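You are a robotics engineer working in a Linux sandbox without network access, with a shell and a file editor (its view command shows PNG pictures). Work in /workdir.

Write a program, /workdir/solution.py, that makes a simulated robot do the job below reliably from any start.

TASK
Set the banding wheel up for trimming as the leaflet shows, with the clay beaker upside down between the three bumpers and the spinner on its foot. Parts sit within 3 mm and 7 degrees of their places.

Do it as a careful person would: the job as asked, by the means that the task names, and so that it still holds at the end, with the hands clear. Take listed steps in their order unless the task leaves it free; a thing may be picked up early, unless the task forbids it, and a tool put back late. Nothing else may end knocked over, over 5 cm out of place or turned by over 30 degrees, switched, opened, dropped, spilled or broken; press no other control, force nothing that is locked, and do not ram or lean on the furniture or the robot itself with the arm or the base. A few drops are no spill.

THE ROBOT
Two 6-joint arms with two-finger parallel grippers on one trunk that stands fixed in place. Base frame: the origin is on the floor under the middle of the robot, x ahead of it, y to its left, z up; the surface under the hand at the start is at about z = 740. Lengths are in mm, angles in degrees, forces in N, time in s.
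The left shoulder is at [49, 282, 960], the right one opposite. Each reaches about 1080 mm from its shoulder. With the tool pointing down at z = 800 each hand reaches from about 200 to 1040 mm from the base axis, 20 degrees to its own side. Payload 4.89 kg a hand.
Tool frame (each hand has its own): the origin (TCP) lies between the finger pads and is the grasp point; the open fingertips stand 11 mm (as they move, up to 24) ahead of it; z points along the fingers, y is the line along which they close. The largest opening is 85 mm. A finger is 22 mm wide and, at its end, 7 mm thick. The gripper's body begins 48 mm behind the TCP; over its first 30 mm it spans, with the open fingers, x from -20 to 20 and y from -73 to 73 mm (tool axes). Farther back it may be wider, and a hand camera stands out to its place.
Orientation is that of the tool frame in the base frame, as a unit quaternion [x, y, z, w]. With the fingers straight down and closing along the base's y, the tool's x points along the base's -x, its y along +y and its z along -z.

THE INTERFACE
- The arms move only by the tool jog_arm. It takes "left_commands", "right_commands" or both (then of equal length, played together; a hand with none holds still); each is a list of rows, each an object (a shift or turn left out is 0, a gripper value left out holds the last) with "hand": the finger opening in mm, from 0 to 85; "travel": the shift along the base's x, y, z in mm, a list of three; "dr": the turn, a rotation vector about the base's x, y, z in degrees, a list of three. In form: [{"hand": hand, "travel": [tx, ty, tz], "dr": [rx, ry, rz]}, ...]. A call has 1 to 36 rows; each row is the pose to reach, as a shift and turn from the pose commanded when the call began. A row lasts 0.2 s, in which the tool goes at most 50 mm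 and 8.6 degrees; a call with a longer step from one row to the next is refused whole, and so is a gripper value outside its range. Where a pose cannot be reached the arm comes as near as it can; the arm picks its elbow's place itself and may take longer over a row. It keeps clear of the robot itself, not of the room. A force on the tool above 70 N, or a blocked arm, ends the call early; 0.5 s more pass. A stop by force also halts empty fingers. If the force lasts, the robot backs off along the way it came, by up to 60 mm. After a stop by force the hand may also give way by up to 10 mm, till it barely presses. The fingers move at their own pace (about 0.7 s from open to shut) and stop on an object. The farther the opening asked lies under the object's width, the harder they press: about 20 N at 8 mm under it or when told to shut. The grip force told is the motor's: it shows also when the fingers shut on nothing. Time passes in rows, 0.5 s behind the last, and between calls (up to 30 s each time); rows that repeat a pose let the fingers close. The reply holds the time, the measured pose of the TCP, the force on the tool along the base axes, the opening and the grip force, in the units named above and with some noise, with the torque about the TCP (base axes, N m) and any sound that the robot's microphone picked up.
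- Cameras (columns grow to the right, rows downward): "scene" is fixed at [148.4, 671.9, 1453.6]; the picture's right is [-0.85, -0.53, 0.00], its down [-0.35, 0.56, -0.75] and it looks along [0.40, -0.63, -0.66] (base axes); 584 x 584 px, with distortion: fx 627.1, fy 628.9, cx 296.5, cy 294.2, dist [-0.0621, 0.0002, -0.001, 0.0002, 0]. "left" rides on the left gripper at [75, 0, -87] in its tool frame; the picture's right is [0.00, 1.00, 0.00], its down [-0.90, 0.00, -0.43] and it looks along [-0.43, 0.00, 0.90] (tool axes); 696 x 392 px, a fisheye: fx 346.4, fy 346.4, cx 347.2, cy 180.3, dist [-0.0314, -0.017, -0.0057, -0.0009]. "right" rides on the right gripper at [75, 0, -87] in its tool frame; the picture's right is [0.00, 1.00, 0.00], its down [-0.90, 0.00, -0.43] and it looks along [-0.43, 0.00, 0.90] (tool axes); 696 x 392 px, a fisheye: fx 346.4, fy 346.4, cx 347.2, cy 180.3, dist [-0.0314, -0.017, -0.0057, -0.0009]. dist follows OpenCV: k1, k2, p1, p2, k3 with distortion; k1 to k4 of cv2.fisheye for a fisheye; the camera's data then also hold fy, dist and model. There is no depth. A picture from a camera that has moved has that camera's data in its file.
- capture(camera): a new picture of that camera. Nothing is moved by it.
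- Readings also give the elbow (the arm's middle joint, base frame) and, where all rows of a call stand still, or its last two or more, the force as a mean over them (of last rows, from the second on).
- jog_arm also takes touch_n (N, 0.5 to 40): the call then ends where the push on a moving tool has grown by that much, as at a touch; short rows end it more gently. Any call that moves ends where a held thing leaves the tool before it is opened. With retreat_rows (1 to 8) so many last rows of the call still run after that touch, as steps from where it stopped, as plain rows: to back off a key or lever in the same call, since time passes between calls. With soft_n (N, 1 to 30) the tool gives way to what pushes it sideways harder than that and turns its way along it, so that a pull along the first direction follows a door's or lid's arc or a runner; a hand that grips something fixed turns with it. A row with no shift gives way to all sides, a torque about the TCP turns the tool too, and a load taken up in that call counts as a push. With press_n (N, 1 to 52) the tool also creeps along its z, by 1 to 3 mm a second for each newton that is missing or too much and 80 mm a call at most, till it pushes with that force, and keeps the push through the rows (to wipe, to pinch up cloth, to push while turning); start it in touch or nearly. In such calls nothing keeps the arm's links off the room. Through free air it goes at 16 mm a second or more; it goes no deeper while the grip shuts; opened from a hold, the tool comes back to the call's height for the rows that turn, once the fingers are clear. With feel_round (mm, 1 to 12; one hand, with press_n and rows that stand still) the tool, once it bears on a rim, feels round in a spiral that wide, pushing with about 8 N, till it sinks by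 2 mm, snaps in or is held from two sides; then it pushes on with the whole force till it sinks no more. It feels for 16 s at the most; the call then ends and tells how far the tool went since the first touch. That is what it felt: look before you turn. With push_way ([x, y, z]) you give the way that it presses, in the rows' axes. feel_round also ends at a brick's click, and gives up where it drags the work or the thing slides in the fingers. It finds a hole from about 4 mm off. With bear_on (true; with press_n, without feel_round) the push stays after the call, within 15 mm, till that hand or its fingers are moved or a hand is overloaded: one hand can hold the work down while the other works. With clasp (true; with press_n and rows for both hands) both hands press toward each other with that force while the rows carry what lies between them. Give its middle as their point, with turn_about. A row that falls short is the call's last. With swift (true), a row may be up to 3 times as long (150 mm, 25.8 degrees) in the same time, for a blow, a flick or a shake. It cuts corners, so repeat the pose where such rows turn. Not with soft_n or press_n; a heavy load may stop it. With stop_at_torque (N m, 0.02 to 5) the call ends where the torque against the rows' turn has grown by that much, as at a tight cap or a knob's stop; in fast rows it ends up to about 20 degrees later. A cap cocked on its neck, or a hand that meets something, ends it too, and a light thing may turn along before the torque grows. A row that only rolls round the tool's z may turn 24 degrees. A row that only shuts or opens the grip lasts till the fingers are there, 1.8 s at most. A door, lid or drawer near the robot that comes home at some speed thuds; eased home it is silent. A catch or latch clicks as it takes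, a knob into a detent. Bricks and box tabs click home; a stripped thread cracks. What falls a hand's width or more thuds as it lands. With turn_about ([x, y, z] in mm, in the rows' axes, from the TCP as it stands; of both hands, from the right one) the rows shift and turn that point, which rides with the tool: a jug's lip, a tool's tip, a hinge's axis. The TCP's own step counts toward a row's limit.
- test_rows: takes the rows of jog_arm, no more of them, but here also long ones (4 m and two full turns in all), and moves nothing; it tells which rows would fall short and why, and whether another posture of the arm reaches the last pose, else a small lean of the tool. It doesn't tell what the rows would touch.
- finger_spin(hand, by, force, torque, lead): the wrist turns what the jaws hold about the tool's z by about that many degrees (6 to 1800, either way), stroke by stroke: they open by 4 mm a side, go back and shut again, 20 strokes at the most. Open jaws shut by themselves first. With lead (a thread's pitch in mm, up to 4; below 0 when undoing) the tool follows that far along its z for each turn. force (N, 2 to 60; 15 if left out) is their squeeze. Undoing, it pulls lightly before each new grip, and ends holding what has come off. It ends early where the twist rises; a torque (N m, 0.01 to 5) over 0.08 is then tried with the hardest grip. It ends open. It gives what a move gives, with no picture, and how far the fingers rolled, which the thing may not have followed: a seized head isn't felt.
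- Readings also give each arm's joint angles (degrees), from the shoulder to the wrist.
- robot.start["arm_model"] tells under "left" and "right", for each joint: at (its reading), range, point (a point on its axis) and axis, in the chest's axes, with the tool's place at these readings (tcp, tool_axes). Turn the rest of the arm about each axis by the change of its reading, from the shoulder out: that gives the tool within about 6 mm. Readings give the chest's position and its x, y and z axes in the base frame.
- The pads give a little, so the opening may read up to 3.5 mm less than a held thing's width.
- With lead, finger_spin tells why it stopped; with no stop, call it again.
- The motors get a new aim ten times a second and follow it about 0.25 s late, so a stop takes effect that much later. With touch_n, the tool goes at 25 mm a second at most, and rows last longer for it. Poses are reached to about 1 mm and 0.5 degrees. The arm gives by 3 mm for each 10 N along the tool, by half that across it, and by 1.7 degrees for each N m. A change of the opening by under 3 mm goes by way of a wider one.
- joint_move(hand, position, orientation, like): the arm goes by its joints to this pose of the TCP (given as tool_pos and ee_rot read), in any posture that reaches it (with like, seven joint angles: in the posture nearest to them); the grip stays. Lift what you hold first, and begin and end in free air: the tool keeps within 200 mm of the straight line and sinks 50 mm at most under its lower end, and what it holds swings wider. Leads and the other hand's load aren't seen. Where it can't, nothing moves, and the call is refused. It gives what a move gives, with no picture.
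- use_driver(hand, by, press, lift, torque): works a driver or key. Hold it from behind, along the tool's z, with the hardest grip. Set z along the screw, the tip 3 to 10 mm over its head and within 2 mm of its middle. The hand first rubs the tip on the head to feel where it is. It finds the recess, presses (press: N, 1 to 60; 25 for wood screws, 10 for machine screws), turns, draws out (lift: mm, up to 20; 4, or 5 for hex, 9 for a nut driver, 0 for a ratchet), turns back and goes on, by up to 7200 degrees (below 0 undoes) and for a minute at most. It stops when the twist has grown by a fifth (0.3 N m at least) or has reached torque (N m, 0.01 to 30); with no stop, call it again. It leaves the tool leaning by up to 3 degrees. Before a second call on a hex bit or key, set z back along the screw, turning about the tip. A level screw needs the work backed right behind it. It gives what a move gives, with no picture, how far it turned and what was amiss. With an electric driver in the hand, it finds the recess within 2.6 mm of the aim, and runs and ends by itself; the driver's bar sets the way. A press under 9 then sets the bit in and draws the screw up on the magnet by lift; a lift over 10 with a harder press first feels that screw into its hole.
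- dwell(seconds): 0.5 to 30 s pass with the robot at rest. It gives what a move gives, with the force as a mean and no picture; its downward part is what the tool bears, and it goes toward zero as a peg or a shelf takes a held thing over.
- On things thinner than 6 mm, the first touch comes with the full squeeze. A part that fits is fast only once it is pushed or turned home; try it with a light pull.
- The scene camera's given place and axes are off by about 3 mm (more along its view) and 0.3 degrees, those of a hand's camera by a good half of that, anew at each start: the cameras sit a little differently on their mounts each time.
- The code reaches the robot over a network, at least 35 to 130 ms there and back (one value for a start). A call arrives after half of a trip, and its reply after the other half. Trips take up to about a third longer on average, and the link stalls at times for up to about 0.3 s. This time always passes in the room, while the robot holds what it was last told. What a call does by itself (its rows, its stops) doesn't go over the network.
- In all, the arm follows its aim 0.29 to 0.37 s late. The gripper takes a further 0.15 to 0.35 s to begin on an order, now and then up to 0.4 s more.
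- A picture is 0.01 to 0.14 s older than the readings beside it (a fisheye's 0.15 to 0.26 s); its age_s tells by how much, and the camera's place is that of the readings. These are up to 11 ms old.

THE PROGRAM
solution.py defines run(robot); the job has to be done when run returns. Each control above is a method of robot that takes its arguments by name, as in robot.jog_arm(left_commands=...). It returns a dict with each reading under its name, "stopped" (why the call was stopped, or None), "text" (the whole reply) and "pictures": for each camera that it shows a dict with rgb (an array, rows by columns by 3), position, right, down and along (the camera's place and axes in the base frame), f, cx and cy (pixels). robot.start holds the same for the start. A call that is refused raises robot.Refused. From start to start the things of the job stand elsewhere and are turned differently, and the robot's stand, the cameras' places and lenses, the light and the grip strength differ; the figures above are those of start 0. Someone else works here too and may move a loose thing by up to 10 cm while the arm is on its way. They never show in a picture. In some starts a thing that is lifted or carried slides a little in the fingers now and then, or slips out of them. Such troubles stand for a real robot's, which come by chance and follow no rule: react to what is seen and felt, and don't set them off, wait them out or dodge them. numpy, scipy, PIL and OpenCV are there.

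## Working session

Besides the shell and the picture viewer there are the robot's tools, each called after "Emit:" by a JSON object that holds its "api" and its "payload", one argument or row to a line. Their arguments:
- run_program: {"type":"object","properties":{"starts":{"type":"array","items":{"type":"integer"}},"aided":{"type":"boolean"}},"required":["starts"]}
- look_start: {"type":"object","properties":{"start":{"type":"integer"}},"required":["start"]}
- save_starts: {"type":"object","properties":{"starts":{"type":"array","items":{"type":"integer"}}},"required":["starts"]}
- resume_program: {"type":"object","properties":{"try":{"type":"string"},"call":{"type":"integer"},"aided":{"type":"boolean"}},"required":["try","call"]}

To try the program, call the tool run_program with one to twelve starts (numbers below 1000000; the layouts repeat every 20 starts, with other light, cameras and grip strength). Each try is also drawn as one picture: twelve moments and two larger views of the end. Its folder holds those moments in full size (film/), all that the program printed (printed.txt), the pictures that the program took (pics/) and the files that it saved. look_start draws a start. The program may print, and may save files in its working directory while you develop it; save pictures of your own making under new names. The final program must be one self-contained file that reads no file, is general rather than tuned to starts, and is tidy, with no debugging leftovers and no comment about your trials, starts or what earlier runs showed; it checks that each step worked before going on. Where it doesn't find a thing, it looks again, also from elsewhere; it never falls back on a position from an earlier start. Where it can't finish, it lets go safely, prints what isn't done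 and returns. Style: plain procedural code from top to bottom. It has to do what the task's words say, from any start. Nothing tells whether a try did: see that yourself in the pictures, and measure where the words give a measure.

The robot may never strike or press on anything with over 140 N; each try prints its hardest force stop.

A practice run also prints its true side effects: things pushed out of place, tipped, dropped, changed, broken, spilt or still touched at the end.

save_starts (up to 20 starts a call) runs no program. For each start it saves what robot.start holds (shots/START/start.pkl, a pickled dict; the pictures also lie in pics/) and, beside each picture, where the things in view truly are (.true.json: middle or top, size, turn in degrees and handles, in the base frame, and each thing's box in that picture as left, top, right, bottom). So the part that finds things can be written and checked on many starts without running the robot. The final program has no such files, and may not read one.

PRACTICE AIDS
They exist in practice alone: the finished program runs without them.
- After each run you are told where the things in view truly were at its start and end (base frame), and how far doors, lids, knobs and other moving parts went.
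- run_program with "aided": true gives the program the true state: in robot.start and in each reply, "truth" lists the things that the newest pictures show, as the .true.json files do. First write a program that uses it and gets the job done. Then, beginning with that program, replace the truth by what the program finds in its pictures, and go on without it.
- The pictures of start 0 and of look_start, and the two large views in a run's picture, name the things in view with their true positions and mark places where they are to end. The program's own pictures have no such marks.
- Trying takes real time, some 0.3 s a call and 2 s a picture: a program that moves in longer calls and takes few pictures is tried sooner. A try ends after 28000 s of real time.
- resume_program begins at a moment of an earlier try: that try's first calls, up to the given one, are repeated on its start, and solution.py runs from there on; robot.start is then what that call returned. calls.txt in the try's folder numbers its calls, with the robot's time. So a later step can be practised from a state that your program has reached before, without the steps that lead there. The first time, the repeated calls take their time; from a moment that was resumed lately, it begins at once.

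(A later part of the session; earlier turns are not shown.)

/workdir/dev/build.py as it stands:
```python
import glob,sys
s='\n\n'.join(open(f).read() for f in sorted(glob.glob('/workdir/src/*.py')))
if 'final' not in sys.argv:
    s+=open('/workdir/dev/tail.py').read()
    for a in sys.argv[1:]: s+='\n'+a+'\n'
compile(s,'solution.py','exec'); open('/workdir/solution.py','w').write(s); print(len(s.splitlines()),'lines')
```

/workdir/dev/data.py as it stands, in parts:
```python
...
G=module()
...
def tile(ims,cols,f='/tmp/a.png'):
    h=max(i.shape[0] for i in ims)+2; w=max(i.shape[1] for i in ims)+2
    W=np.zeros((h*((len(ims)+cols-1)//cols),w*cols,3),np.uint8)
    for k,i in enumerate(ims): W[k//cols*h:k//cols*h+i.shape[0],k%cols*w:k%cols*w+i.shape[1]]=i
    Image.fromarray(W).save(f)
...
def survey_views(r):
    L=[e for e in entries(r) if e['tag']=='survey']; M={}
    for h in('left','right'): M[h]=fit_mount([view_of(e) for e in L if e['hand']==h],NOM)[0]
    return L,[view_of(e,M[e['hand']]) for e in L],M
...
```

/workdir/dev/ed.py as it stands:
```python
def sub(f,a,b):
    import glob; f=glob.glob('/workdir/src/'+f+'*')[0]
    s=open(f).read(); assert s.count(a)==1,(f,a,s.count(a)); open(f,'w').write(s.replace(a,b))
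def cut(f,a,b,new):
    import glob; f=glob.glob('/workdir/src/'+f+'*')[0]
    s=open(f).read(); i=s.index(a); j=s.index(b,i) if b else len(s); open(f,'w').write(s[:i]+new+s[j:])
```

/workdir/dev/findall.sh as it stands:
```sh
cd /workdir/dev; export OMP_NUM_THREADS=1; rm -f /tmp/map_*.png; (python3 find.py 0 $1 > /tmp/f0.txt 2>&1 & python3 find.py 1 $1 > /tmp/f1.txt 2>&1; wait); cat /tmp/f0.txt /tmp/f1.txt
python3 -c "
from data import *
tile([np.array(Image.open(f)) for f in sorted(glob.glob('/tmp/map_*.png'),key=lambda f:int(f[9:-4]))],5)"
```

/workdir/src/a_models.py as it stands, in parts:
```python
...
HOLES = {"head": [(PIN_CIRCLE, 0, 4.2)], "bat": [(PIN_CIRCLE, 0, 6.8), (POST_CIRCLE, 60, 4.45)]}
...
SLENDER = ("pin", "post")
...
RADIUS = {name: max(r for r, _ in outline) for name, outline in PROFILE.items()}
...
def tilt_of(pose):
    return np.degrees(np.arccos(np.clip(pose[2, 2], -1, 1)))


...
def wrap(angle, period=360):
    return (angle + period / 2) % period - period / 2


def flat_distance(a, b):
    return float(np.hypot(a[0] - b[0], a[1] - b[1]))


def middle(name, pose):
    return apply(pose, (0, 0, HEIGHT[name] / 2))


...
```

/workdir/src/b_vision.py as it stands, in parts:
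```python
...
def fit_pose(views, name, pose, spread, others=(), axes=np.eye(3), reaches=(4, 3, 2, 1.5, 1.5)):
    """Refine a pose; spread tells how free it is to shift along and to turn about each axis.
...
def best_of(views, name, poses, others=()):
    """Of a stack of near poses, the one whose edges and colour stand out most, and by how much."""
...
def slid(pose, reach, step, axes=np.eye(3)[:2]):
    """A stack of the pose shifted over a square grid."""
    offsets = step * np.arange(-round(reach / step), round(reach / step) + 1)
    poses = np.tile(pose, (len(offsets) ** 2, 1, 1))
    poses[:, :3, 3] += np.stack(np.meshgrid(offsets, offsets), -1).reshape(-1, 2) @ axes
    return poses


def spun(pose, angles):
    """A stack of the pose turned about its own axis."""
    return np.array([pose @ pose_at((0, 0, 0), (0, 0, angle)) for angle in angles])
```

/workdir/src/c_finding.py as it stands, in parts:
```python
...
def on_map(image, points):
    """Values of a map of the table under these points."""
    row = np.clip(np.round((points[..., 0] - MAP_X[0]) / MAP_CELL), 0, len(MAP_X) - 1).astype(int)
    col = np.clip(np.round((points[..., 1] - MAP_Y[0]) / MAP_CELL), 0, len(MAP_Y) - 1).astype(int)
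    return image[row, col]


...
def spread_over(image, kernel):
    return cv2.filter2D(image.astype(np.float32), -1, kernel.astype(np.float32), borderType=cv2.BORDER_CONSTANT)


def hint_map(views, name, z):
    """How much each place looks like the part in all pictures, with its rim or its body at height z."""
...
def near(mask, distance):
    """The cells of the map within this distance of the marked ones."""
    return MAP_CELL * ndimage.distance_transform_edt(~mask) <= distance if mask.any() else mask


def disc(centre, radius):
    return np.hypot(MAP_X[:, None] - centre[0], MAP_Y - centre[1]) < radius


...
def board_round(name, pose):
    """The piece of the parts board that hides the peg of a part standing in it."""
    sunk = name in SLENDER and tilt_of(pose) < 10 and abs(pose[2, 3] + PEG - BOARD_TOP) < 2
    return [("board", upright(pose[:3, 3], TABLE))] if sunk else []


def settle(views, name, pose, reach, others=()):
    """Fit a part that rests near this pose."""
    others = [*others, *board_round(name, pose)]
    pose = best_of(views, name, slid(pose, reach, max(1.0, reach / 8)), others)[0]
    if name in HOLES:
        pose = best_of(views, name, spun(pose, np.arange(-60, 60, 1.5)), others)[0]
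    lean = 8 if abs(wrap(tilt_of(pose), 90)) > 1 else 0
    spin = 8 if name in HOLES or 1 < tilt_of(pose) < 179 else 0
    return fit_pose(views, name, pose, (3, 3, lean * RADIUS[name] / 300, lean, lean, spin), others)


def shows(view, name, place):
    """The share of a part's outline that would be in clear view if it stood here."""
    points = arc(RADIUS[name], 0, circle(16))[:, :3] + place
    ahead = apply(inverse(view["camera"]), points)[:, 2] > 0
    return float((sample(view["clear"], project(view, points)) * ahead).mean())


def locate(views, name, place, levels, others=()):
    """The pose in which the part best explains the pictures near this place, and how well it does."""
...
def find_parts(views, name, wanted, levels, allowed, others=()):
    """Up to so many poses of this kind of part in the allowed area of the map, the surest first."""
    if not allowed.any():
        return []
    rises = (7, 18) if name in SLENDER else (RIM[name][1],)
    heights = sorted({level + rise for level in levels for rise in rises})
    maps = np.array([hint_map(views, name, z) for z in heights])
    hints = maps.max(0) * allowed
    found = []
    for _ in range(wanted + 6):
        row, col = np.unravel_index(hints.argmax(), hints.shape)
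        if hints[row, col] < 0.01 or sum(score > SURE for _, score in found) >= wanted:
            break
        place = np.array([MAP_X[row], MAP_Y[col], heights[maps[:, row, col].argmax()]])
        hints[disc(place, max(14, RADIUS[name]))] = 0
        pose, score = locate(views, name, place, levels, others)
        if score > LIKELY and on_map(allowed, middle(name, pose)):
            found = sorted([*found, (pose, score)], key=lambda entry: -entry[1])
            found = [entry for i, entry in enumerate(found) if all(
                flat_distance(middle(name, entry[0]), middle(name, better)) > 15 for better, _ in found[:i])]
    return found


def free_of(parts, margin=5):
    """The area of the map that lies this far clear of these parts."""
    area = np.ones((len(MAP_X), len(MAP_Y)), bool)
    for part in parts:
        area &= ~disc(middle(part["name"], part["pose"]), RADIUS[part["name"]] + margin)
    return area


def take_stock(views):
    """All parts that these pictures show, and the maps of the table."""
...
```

View /tmp/a.png

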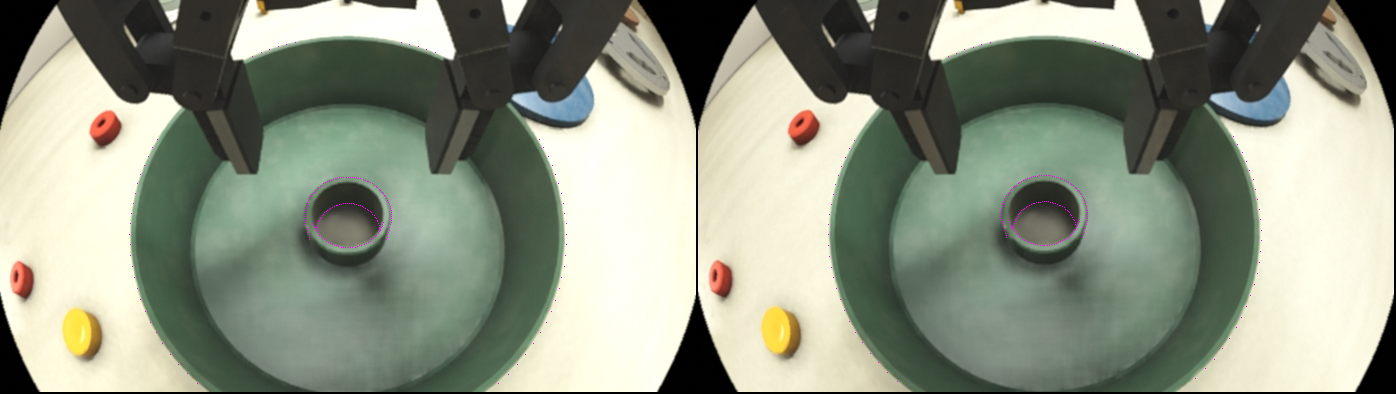

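```bash
cd /workdir/dev; cat > t.py <<'E'
from ed import *
cut('c_','def settle(','def shows','''def settle(views, name, pose, reach, others=()):
    """Fit a part that rests near this pose: within reach of it, or more likely close by."""
    others = [*others, *board_round(name, pose)]
    lean = 8 if abs(wrap(tilt_of(pose), 90)) > 1 else 0
    spin = 8 if name in HOLES or 1 < tilt_of(pose) < 179 else 0
    fits = []
    for distance in sorted({min(reach, 2), reach}):
        start = best_of(views, name, slid(pose, distance, max(0.5, distance / 10)), others)[0]
        if name in HOLES:
            start = best_of(views, name, spun(start, np.arange(-60, 60, 1.5)), others)[0]
        fits.append(fit_pose(views, name, start, (3, 3, lean * RADIUS[name] / 300, lean, lean, spin), others))
    return max(fits, key=lambda fit: fit[1])


''')
E
python3 t.py; cat find.py | head -40; bash findall.sh 2>&1 | cut -c1-200 | tail -30
```

```text
from data import *
cv2.setNumThreads(1)
k=int(sys.argv[1]); RS=sorted(glob.glob('/workdir/runs/'+sys.argv[2]+'*')) if len(sys.argv)>2 else RUNS
for r in RS[k::2]:
    L,V,M=survey_views(r); V=V[:12]; L=L[:12]
    T={}
    for e in L:
        for t in e['truth']:
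            if t['name'] in NAMES: T[NAMES[t['name']],tuple(t['centre'])]=t
    t0=time.time(); s=''; parts,maps=take_stock(V)
    for n in COUNT:
        s+=' '+n[:4]+':'; F=[q for q in parts if q['name']==n]
        for q in F:
            p=q['pose']
            d,t=min([(np.linalg.norm(middle(n,p)-c),t) for (m,c),t in T.items() if m==n],key=lambda x:x[0])
            ok=d<2.5 and abs(tilt_of(p)-t['tilt'])<8 and (n not in HOLES or abs(wrap(yaw_of(p)-t['yaw']-90,120))<2)
            s+=('%d'%(q['score']*100))+('' if ok else '(d%d t%d/%d)'%(d,tilt_of(p),t['tilt']))+','
        if len(F)<COUNT[n]: s+='MISSING'
    print(r[-7:],'%ds'%(time.time()-t0),s,flush=True)
    im=np.zeros(maps['bare'].shape+(3,),np.uint8); im[maps['bare']]=200; im[maps['board']]=(200,120,0); im[maps['tall']]=(200,0,0)
    for q in parts: im[disc(middle(q['name'],q['pose']),RADIUS[q['name']])]=(0,80,255)
    cv2.imwrite('/tmp/map_%s.png'%r.split('start')[1],cv2.resize(im[::-1,::-1,::-1],None,fx=.5,fy=.5,interpolation=cv2.INTER_AREA))
_start2 20s  stan:80, pan:72, head:84, bat:83, beak:80, spin:85, bump:95,91,79, pin:92,85,78, post:87,87,84, bear:65,
_start7 28s  stan:68, pan:67, head:78, bat:80, beak:48(d5 t0/0), spin:84, bump:91,88,78, pin:90,89,85, post:87,85,81, bear:60,
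_start0 21s  stan:71, pan:64, head:85, bat:79, beak:66, spin:88, bump:94,92,90, pin:85,81,81, post:80,75,73, bear:80,
start15 18s  stan:75, pan:78, head:78, bat:83, beak:71, spin:80, bump:92,84,80, pin:89,83,82, post:88,87,85, bear:66,
start17 19s  stan:76, pan:71, head:79, bat:83, beak:62, spin:84, bump:88,87,84, pin:89,89,88, post:86,85,85, bear:81,
start19 38s  stan:71, pan:65, head:77, bat:77, beak:70, spin:73, bump:80,78,74, pin:82,82,74, post:79,67,63, bear:59(d5 t15/0),
_start6 26s  stan:80, pan:62, head:76, bat:82, beak:63, spin:80, bump:93,91,89, pin:84,84,80, post:87,81,32(d404 t89/0), bear:79,
_start4 22s  stan:79, pan:75, head:87, bat:89, beak:79, spin:87, bump:95,94,93, pin:93,92,89, post:90,87,83, bear:77,
_start5 18s  stan:81, pan:73, head:84, bat:85, beak:76, spin:87, bump:92,91,91, pin:84,84,80, post:89,88,84, bear:83,
_start8 26s  stan:74, pan:72, head:86, bat:82, beak:70, spin:81, bump:87,84,80, pin:83,72,71, post:86,84,81, bear:56,
start14 20s  stan:82, pan:72, head:85, bat:90, beak:79, spin:79, bump:91,88,85, pin:90,88,84, post:90,89,89, bear:79,
start16 31s  stan:47, pan:78, head:86, bat:88, beak:70, spin:86, bump:90,90,89, pin:86,86,83, post:87,85,43(d50 t104/0), bear:44(d139 t90/0),
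start18 29s  stan:79, pan:61, head:76, bat:87, beak:70, spin:80, bump:92,90,90, pin:83,81,80, post:86,80,78, bear:72,
_start3 20s  stan:77, pan:74, head:85, bat:88, beak:72, spin:87, bump:94,93,90, pin:91,89,82, post:88,84,83, bear:73,
_start9 18s  stan:75, pan:79, head:85, bat:88, beak:77, spin:75, bump:93,90,89, pin:90,89,88, post:90,89,87, bear:72,
```

```bash
cd /workdir/dev; bash findall.sh 020 2>&1 | cut -c1-200 | tail -30
```

```text
_start1 23s  stan:79, pan:74, head:87, bat:88, beak:74, spin:93, bump:94,93,93, pin:87,84,81, post:88,87,81, bear:68,
start11 22s  stan:76, pan:74, head:87, bat:90, beak:82, spin:90, bump:94,93,93, pin:90,89,86, post:89,89,87, bear:74,
start13 23s  stan:79, pan:68, head:84, bat:90, beak:74, spin:78, bump:94,90,88, pin:91,90,84, post:87,87,83, bear:78,
start17 22s  stan:77, pan:64, head:81, bat:82, beak:68, spin:85, bump:93,90,86, pin:90,85,83, post:87,86,80, bear:83,
_start5 26s  stan:77, pan:75, head:84, bat:86, beak:79, spin:88, bump:94,93,91, pin:91,83,83, post:87,87,83, bear:77,
_start7 37s  stan:65, pan:74, head:86, bat:87, beak:82, spin:90, bump:93,92,88, pin:85,79,72, post:88,78,72, bear:60,
start10 25s  stan:75, pan:71, head:87, bat:88, beak:85, spin:76, bump:94,92,88, pin:92,87,86, post:83,78,77, bear:81,
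start12 33s  stan:75, pan:70, head:85, bat:87, beak:71, spin:90, bump:92,92,92, pin:87,85,83, post:89,87,30(d590 t89/0), bear:78,
start14 26s  stan:75, pan:74, head:88, bat:90, beak:83, spin:83, bump:92,91,88, pin:94,92,85, post:88,88,88, bear:79,
start19 24s  stan:79, pan:71, head:88, bat:92, beak:75, spin:91, bump:92,92,91, pin:94,92,90, post:90,89,83, bear:73,
_start6 44s  stan:72, pan:60, head:71, bat:89, beak:64, spin:80, bump:92,88,88, pin:94,90,84, post:84,80,32(d402 t90/0), bear:72,
_start8 38s  stan:75, pan:73, head:79, bat:85, beak:62, spin:73, bump:94,91,90, pin:84,78,73, post:85,84,84, bear:61,
```

```bash
cd /workdir; for s in 6 12; do grep -E "^ +post@|inspect|search|sweep" runs/020_start$s/trace.txt | cut -c1-120 | head -12; done; cd dev; cat > t.py <<'E'
from data import *
ims=[]
for r,P in (('020_start12',[(799,-270),(747,-30),(644,-99)]),('020_start6',[(692,-87),(752,-221),(842,-379)])):
    L,V,M=survey_views('/workdir/runs/'+r); V=V[:12]
    parts,maps=take_stock(V)
    H=np.max([hint_map(V,'post',z) for z in (747,758,762,773)],0)
    allowed=(maps["from tall"] > 12) & near(~maps["bare"], 4)
    for p in P:
        d=disc(p,8); print(r,p,'hint %.3f'%H[d].max(),'from tall',on_map(maps['from tall'],np.array(p)),'free',on_map(free_of([q for q in parts if q['name'] not in SLENDER]),np.array(p)),[round(q['score'],2) for q in parts if flat_distance(q['pose'][:3,3],p)<5], locate(V,'post',np.array([*p,758.]),[740,755])[1])
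    im=np.zeros(maps['bare'].shape+(3,),np.uint8); im[maps['bare']]=200; im[maps['board']]=(200,120,0); im[maps['tall']]=(200,0,0)
    for q in parts: im[disc(middle(q['name'],q['pose']),RADIUS[q['name']])]=(0,80,255)
    for p in P: im[disc(p,5)]=(0,255,0)
    ims.append(im[::-1,::-1])
tile(ims,2)
E
python3 t.py
```

```text
   2.7   sweep 
  33.2   inspect pan@[512.6, 74.3, 768.3] t0 s0.62 ERR[-0.4, -0.7, 0.3] T0
  72.8   inspect: True pan@[512.8, 74.4, 768.3] t0 s0.72 ERR[-0.2, -0.6, 0.3] T0
      post@[692.3, -86.9, 761.5] t0 s0.85 ERR[0.3, 0.1, 0.5] T0
      post@[842.2, -380.1, 761.5] t0 s0.83 ERR[0.2, -1.1, 0.5] T0
      post@[751.9, -222.1, 761.5] t0 s0.80 ERR[-0.1, -1.1, 0.5] T0
 154.8  search pan@[508.3, -23.7, 865.7] t0 s0.00 ERR[-11.7, -109.7, 97.7] T0
 166.3   inspect pan@[519.2, 85.7, 768.3] t0 s0.67 ERR[-0.8, -0.3, 0.3] T0
 175.1   inspect: True pan@[519.6, 85.3, 768.3] t0 s0.76 ERR[-0.4, -0.7, 0.3] T0
 175.1  search: True pan@[519.6, 85.3, 768.3] t0 s0.76 ERR[-0.4, -0.7, 0.3] T0
 191.7  search pan@[519.6, 85.3, 768.3] t0 s0.00 ERR[-0.4, -0.7, 0.3] T0
 203.0   inspect pan@[519.3, 85.5, 768.3] t0 s0.59 ERR[-0.7, -0.5, 0.3] T0
   2.4   sweep 
      post@[643.3, -99.4, 761.5] t0 s0.91 ERR[-0.7, -0.4, 0.5] T0
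      post@[746.2, -30.4, 761.5] t0 s0.90 ERR[-0.8, -0.4, 0.5] T0
      post@[798.1, -270.1, 761.5] t0 s0.87 ERR[-0.9, -0.1, 0.5] T0
020_start12 (799, -270) hint 0.952 from tall 34.0 free True [0.87] 0.8742138147354126
020_start12 (747, -30) hint 0.978 from tall 102.70345661174214 free True [0.89] 0.8920863270759583
020_start12 (644, -99) hint 0.942 from tall 201.6829194552677 free True [] 0.891566276550293
020_start6 (692, -87) hint 0.974 from tall 148.60686390607938 free True [0.85] 0.8461538553237915
020_start6 (752, -221) hint 0.971 from tall 70.45565981523414 free True [0.8] 0.800000011920929
020_start6 (842, -379) hint 0.918 from tall 75.28612089887484 free True [] 0.8220859169960022
```

View /tmp/a.png

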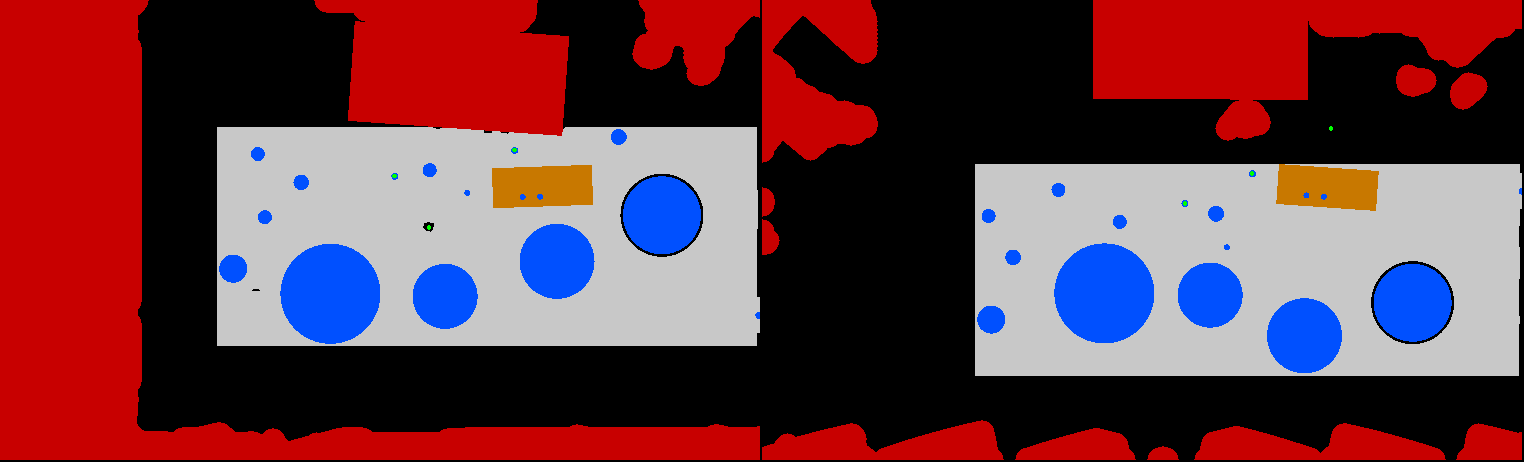

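```bash
cd /workdir/dev; cat > t.py <<'E'
from data import *
L,V,M=survey_views('/workdir/runs/020_start12'); V=V[:12]
f=G['locate']
def g(views,name,place,levels,others=()):
    p,s=f(views,name,place,levels,others)
    if name in('post','pin','bearing'): print(name,place,round(s,2),'%.2f'%on_map(hint_map(V,name,place[2]),place))
    return p,s
G['locate']=g
take_stock(V)
E
python3 t.py
```

```text
pin [ 704. -288.  758.] 0.88 0.94
pin [ 706. -324.  762.] 0.84 0.91
pin [ 712. -176.  758.] 0.86 0.89
post [ 440. -760.  747.] 0.3 1.16
post [ 640. -760.  747.] 0.28 1.13
post [ 454. -760.  747.] 0.31 1.00
post [746. -30. 758.] 0.89 0.98
post [ 468. -760.  747.] 0.31 0.96
post [ 654. -760.  747.] 0.25 0.96
post [ 482. -760.  747.] 0.27 0.96
post [ 798. -270.  758.] 0.87 0.95
post [ 496. -760.  747.] 0.27 0.95
bearing [ 646. -102.  752.] 0.31 0.90
bearing [ 824. -476.  752.] 0.78 0.85
```

```bash
cd /workdir/dev; cat > t.py <<'E'
from ed import *
sub('c_','''borderType=cv2.BORDER_CONSTANT)''','''borderType=cv2.BORDER_REPLICATE)''')
sub('c_','''for _ in range(wanted + 6):''','''for _ in range(wanted + 10):''')
E
python3 t.py;  bash findall.sh 0[12][09] 2>&1 | cut -c1-200 | grep -v "^_start[0-9] .*xxx" | awk '{print}' | grep -E "\(d|MISS|[:,][0-5][0-9]," ; python3 build.py "_LIMIT=2200" "_FALLS=lambda rng:[(n,float(rng.choice([0.3,0.6,0.8,0.9,1.0]))) for n in [*rng.choice(['bearing','head','bat','pan'],1),*rng.choice(['pin','post','bumper'],2,replace=False),*rng.choice(['spinner','beaker','none','none'],1)]]"
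```

```text
start19 41s  stan:71, pan:65, head:77, bat:77, beak:70, spin:73, bump:80,78,74, pin:82,82,74, post:79,67,63, bear:59(d5 t15/0),
start16 44s  stan:47, pan:78, head:86, bat:88, beak:70, spin:86, bump:90,90,89, pin:86,86,83, post:87,85,43(d50 t104/0), bear:44(d139 t90/0),
1694 lines
```

View /tmp/a.png

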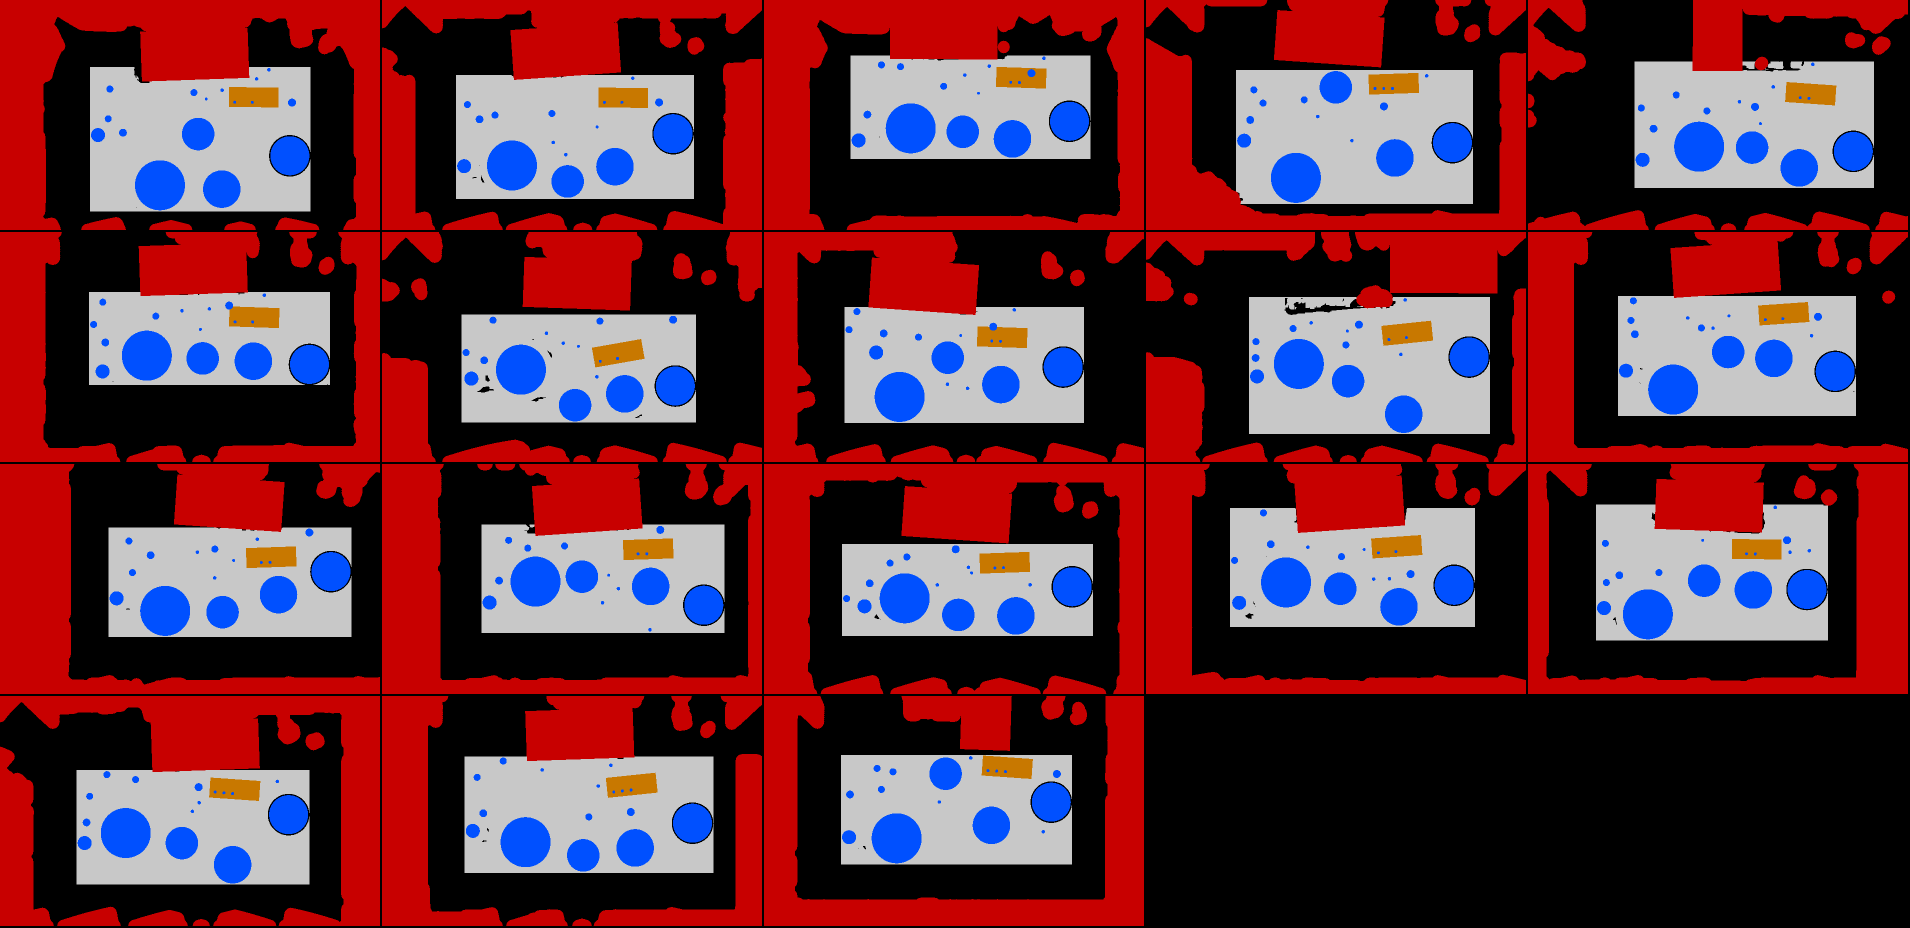

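```bash
cd /workdir && grep -n "spread_over" -r src | head && cat src/c_finding.py
```

```text
src/c_finding.py:61:def spread_over(image, kernel):
src/c_finding.py:73:            shape[window] += weight - spread_over(like, around)
src/c_finding.py:74:            weights[window] += spread_over(weight, core)
src/c_finding.py:80:                shape[window] += spread_over(component(field) * weight, rim * component(direction))
src/c_finding.py:81:            weights[window] += spread_over(weight, rim)
src/c_finding.py:85:                patch[window] += spread_over(busy * like, inside)
src/c_finding.py:86:                lone[window] += spread_over(busy * weight, inside) - spread_over(busy * weight, around)
src/c_finding.py:87:        colour[window] += spread_over(like, core)
src/c_finding.py:120:        scores = spread_over(evidence, (np.abs(outside) < 14) * -np.sign(outside)) * in_front
# ---------------------------------------------------------------- finding the parts

COUNT = {"stand": 1, "pan": 1, "head": 1, "bat": 1, "beaker": 1, "spinner": 1, "bumper": 3,
         "pin": 3, "post": 3, "bearing": 1}
# The ring (radius, height) by which a part is known from above.
RIM = {"stand": (65, 10), "pan": (99, 56.6), "bearing": (16, 12), "head": (75, 32), "bat": (78, 10),
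       "bumper": (14, 15), "beaker": (22.5, 66), "spinner": (15.5, 14)}
LIKELY, FOUND, SURE = 0.3, 0.42, 0.62
FLOORS = {"pan": 3, "head": 32, "bat": 10}
# The tilts at which a part may come to rest: first the usual ones, then those after a fall.
TILTS = {"stand": [(0,)], "pan": [(0,), (6, 14)], "head": [(0,), (6, 14)], "bat": [(0,), (6, 14)],
         "pin": [(0,), (90, 180), (60, 120)], "post": [(0,), (90, 180), (70, 110)], "beaker": [(0,), (90,)],
         "bearing": [(0,), (25, 50, 90)], "bumper": [(0,), (25, 50, 90)], "spinner": [(0,), (25, 50, 90)]}
PEG = 9
BOARD_TOP = TABLE + HEIGHT["board"]
BOARD_SIZE, LEAFLET_SIZE = (200, 80), (430, 200)
BAT_REST = TABLE + 18
MAP_CELL = 2.0
MAP_X, MAP_Y = np.arange(180, 1100, MAP_CELL), np.arange(-760, 760, MAP_CELL)


def table_grid(z):
    return np.stack(np.broadcast_arrays(MAP_X[:, None], MAP_Y, float(z)), -1)


def on_map(image, points):
    """Values of a map of the table under these points."""
    row = np.clip(np.round((points[..., 0] - MAP_X[0]) / MAP_CELL), 0, len(MAP_X) - 1).astype(int)
    col = np.clip(np.round((points[..., 1] - MAP_Y[0]) / MAP_CELL), 0, len(MAP_Y) - 1).astype(int)
    return image[row, col]


def laid_flat(view, z):
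    """The picture laid on the level plane at z: (window of the map, light, how well it is seen, pixels)."""
    eye = view["camera"][:3, 3]
    reach = 1.2 * (eye[2] - z)
    window = np.ix_(np.abs(MAP_X - eye[0]) < reach, np.abs(MAP_Y - eye[1]) < reach)
    points = table_grid(z)[window]
    uv = project(view, points)
    steepness = (eye[2] - z) / np.linalg.norm(points - eye, axis=-1)
    weight = (sample(view["clear"], uv) > 0.99) * np.clip((steepness - 0.64) / 0.16, 0, 1)
    return window, sample(view["light"], uv), weight.astype(np.float32), uv


def edge_field(light):
    """Strength (0 to 1) and doubled direction of the edges in a picture, as complex numbers."""
    tone = light ** 0.3
    field = ((cv2.Sobel(tone, cv2.CV_32F, 1, 0) + 1j * cv2.Sobel(tone, cv2.CV_32F, 0, 1)) ** 2).sum(-1)
    return field / (np.abs(field) + 0.12)


def ring_kernel(inner, outer):
    """A soft ring on the map that sums to 1, and the doubled direction from its middle."""
    cells = np.arange(-int(outer / MAP_CELL) - 1, int(outer / MAP_CELL) + 2)
    offset = cells + 1j * cells[:, None]
    radius = MAP_CELL * np.abs(offset)
    ring = np.clip(1 - np.abs(radius - np.clip(radius, inner, outer)) / MAP_CELL, 0, 1)
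    return ring / ring.sum(), np.exp(2j * np.angle(offset))


def spread_over(image, kernel):
    return cv2.filter2D(image.astype(np.float32), -1, kernel.astype(np.float32), borderType=cv2.BORDER_REPLICATE)


def hint_map(views, name, z):
    """How much each place looks like the part in all pictures, with its rim or its body at height z."""
    colour, shape, patch, lone, weights = np.zeros((5, len(MAP_X), len(MAP_Y)), np.float32)
    for view in views:
        window, light, weight, _ = laid_flat(view, z)
        like = likeness(light, name) * weight
        if name in SLENDER:
            core, around = ring_kernel(0, 3)[0], ring_kernel(14, 18)[0]
            shape[window] += weight - spread_over(like, around)
            weights[window] += spread_over(weight, core)
        else:
            radius = RIM[name][0]
            core, (rim, direction) = ring_kernel(0.6 * radius, 0.8 * radius)[0], ring_kernel(radius, radius)
            field = edge_field(light)
            for component in (np.real, np.imag):
                shape[window] += spread_over(component(field) * weight, rim * component(direction))
            weights[window] += spread_over(weight, rim)
            if name in SQUAT:
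                # One that leans shows no ring, only a lone patch of edges in its colour.
                inside, around, busy = ring_kernel(0, 13)[0], ring_kernel(26, 34)[0], np.abs(field)
                patch[window] += spread_over(busy * like, inside)
                lone[window] += spread_over(busy * weight, inside) - spread_over(busy * weight, around)
        colour[window] += spread_over(like, core)
    weights += 0.2
    return (colour * (0.1 * weights + shape) + 1.5 * patch * lone) / weights ** 2


def near(mask, distance):
    """The cells of the map within this distance of the marked ones."""
    return MAP_CELL * ndimage.distance_transform_edt(~mask) <= distance if mask.any() else mask


def disc(centre, radius):
    return np.hypot(MAP_X[:, None] - centre[0], MAP_Y - centre[1]) < radius


def wide_parts(mask, radius):
    """What is left of a map where a disc of this radius fits in."""
    return near(~near(~mask, radius), radius)


def outside_rectangle(x, y, angle, size):
    along, across = heading(angle), heading(angle + 90)
    return np.maximum(np.abs(x * along[0] + y * along[1]) - size[0] / 2,
                      np.abs(x * across[0] + y * across[1]) - size[1] / 2)


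def best_rectangle(evidence, size):
    """The rectangle of this size in front of the robot whose border stands out most on a map."""
    half = int(np.hypot(*size) / 2 / MAP_CELL) + 10
    cells = MAP_CELL * np.arange(-half, half + 1)
    in_front = (MAP_X[:, None] > 300) & (np.abs(MAP_Y) < 500)
    tried = []
    for angle in range(0, 180, 2):
        outside = outside_rectangle(cells[:, None], cells, angle, size)
        scores = spread_over(evidence, (np.abs(outside) < 14) * -np.sign(outside)) * in_front
        tried.append((scores.max(), angle, *np.unravel_index(scores.argmax(), scores.shape)))
    _, angle, row, col = max(tried)
    return outside_rectangle(MAP_X[:, None] - MAP_X[row], MAP_Y - MAP_Y[col], angle, size) < 0


def map_table(views, large):
    """Maps of the bare table, of the parts board and of tall things, given the large parts."""
    bare, busy, seen, wood, seen_high = np.zeros((5, len(MAP_X), len(MAP_Y)), np.float32)
    for view in views:
        window, light, weight, uv = laid_flat(view, TABLE)
        plain = (likeness(light, "table") + sample(view["glare"], uv) > 0.5) & (np.abs(edge_field(light)) < 0.3)
        plain = ndimage.binary_opening(plain, np.ones((7, 7)))
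        bare[window] += weight * plain
        busy[window] += weight * ~plain
        seen[window] += weight
        window, light, weight, _ = laid_flat(view, BOARD_TOP)
        wood[window] += weight * likeness(light, "wood")
        seen_high[window] += weight
    covered = ~free_of(large)
    board = best_rectangle(wood / (seen_high + 0.02) * ~covered, BOARD_SIZE)
    leaflet = best_rectangle(busy / (seen + 0.02) * ~covered * ~board, LEAFLET_SIZE)
    bare = (bare > 0) & ~leaflet
    labels, _ = ndimage.label(wide_parts(bare, 11))
    floor = bare & near(labels == 1 + np.bincount(labels.ravel())[1:].argmax(), 8)
    tall = leaflet | wide_parts(~floor & ~leaflet & ~near(board, 14) & ~near(covered, 26), 24)
    maps = {"bare": floor, "board": board, "tall": tall}
    for key in ("board", "tall"):
        maps["from " + key] = MAP_CELL * (ndimage.distance_transform_edt(~maps[key]) - ndimage.distance_transform_edt(maps[key]))
    return maps


def resting_poses(name, level, tilt):
    """The ways in which a part may rest on a surface at this tilt, with its waist over the origin."""
    poses = [pose_at((0, 0, 0), tilt * heading(angle)) for angle in np.arange(0, 360, 22.5 if tilt % 180 else 360)]
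    poses = [shifted(pose, (0, 0, level - lowest(name, pose)) - waist(name, pose) * (1, 1, 0)) for pose in poses]
    if name in SLENDER and level == BOARD_TOP and tilt == 0:
        poses.append(shifted(poses[0], -PEG * UP))
    return poses


def end_for_end(name, pose):
    """A lying part turned half round on the spot."""
    return pose_at(waist(name, pose), (0, 0, 180)) @ shifted(pose, -waist(name, pose))


def lowest(name, pose):
    """Height of a part's lowest point."""
    outline = np.array(PROFILE[name])
    return pose[2, 3] + (outline[:, 1] * pose[2, 2] - outline[:, 0] * np.hypot(pose[0, 2], pose[1, 2])).min()


def board_round(name, pose):
    """The piece of the parts board that hides the peg of a part standing in it."""
    sunk = name in SLENDER and tilt_of(pose) < 10 and abs(pose[2, 3] + PEG - BOARD_TOP) < 2
    return [("board", upright(pose[:3, 3], TABLE))] if sunk else []


def settle(views, name, pose, reach, others=()):
    """Fit a part that rests near this pose: within reach of it, or more likely close by."""
    others = [*others, *board_round(name, pose)]
    lean = 8 if abs(wrap(tilt_of(pose), 90)) > 1 else 0
    spin = 8 if name in HOLES or 1 < tilt_of(pose) < 179 else 0
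    fits = []
    for distance in sorted({min(reach, 2), reach}):
        start = best_of(views, name, slid(pose, distance, max(0.5, distance / 10)), others)[0]
        if name in HOLES:
            start = best_of(views, name, spun(start, np.arange(-60, 60, 1.5)), others)[0]
        fits.append(fit_pose(views, name, start, (3, 3, lean * RADIUS[name] / 300, lean, lean, spin), others))
    return max(fits, key=lambda fit: fit[1])


def shows(view, name, place):
    """The share of a part's outline that would be in clear view if it stood here."""
    points = arc(RADIUS[name], 0, circle(16))[:, :3] + place
    ahead = apply(inverse(view["camera"]), points)[:, 2] > 0
    return float((sample(view["clear"], project(view, points)) * ahead).mean())


def locate(views, name, place, levels, others=()):
    """The pose in which the part best explains the pictures near this place, and how well it does."""
    views = [view for view in views if shows(view, name, place) > 0.4]
    views = sorted(views, key=lambda view: np.linalg.norm(view["camera"][:3, 3] - place))[:4]
    best, best_score = None, 0.0
    for rank, tilts in enumerate(TILTS[name] if views else []):
        poses = [shifted(pose, place * (1, 1, 0)) for level in levels for tilt in tilts
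                 for pose in resting_poses(name, level, tilt)]
        reach = 12 if RADIUS[name] > 20 else 8
        tried = [best_of(views, name, slid(pose, reach, 2), [*others, *board_round(name, pose)]) for pose in poses]
        poses = [pose for pose, _ in sorted(tried, key=lambda entry: -entry[1])[:3]]
        poses += [end_for_end(name, pose) for pose in poses if name in SLENDER and abs(pose[2, 2]) < 0.1]
        for pose in poses:
            pose, score = settle(views, name, pose, 2, others)
            if score - 0.05 * rank > best_score:
                best, best_score = pose, score - 0.05 * rank
        if best_score > 0.8:
            break
    return best, best_score


def usual_levels(name):
    if name == "bat":
        return [BAT_REST, TABLE]
    return [TABLE, BOARD_TOP] if name in SLENDER + SQUAT else [TABLE]


def find_parts(views, name, wanted, levels, allowed, others=()):
    """Up to so many poses of this kind of part in the allowed area of the map, the surest first."""
    if not allowed.any():
        return []
    rises = (7, 18) if name in SLENDER else (RIM[name][1],)
    heights = sorted({level + rise for level in levels for rise in rises})
    maps = np.array([hint_map(views, name, z) for z in heights])
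    hints = maps.max(0) * allowed
    found = []
    for _ in range(wanted + 10):
        row, col = np.unravel_index(hints.argmax(), hints.shape)
        if hints[row, col] < 0.01 or sum(score > SURE for _, score in found) >= wanted:
            break
        place = np.array([MAP_X[row], MAP_Y[col], heights[maps[:, row, col].argmax()]])
        hints[disc(place, max(14, RADIUS[name]))] = 0
        pose, score = locate(views, name, place, levels, others)
        if score > LIKELY and on_map(allowed, middle(name, pose)):
            found = sorted([*found, (pose, score)], key=lambda entry: -entry[1])
            found = [entry for i, entry in enumerate(found) if all(
                flat_distance(middle(name, entry[0]), middle(name, better)) > 15 for better, _ in found[:i])]
    return found


def free_of(parts, margin=5):
    """The area of the map that lies this far clear of these parts."""
    area = np.ones((len(MAP_X), len(MAP_Y)), bool)
    for part in parts:
        area &= ~disc(middle(part["name"], part["pose"]), RADIUS[part["name"]] + margin)
    return area


def take_stock(views):
    """All parts that these pictures show, and the maps of the table."""
    parts, maps, allowed = [], None, True
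    for name, wanted in COUNT.items():
        if maps is None and name in SQUAT + SLENDER:
            maps = map_table(views, parts)
            allowed = (maps["from tall"] > 12) & near(~maps["bare"], 4)
        area = allowed & free_of(parts, 5 if name in SLENDER else 10)
        for pose, score in find_parts(views, name, wanted, usual_levels(name), area)[:wanted]:
            parts.append({"name": name, "pose": pose, "score": score})
    # The table goes on under all parts but the bat, which has a rest.  Beyond the parts, it may end anywhere.
    taken = ~free_of(parts) | maps["board"]
    fixed = ~free_of([part for part in parts if part["name"] == "bat"]) | maps["board"] | maps["tall"]
    maps["bare"] = (maps["bare"] | near(taken, 25)) & ~fixed
    maps["bare"] &= np.outer(*[ndimage.binary_fill_holes(taken.any(axis)) for axis in (1, 0)])
    return parts, maps
```

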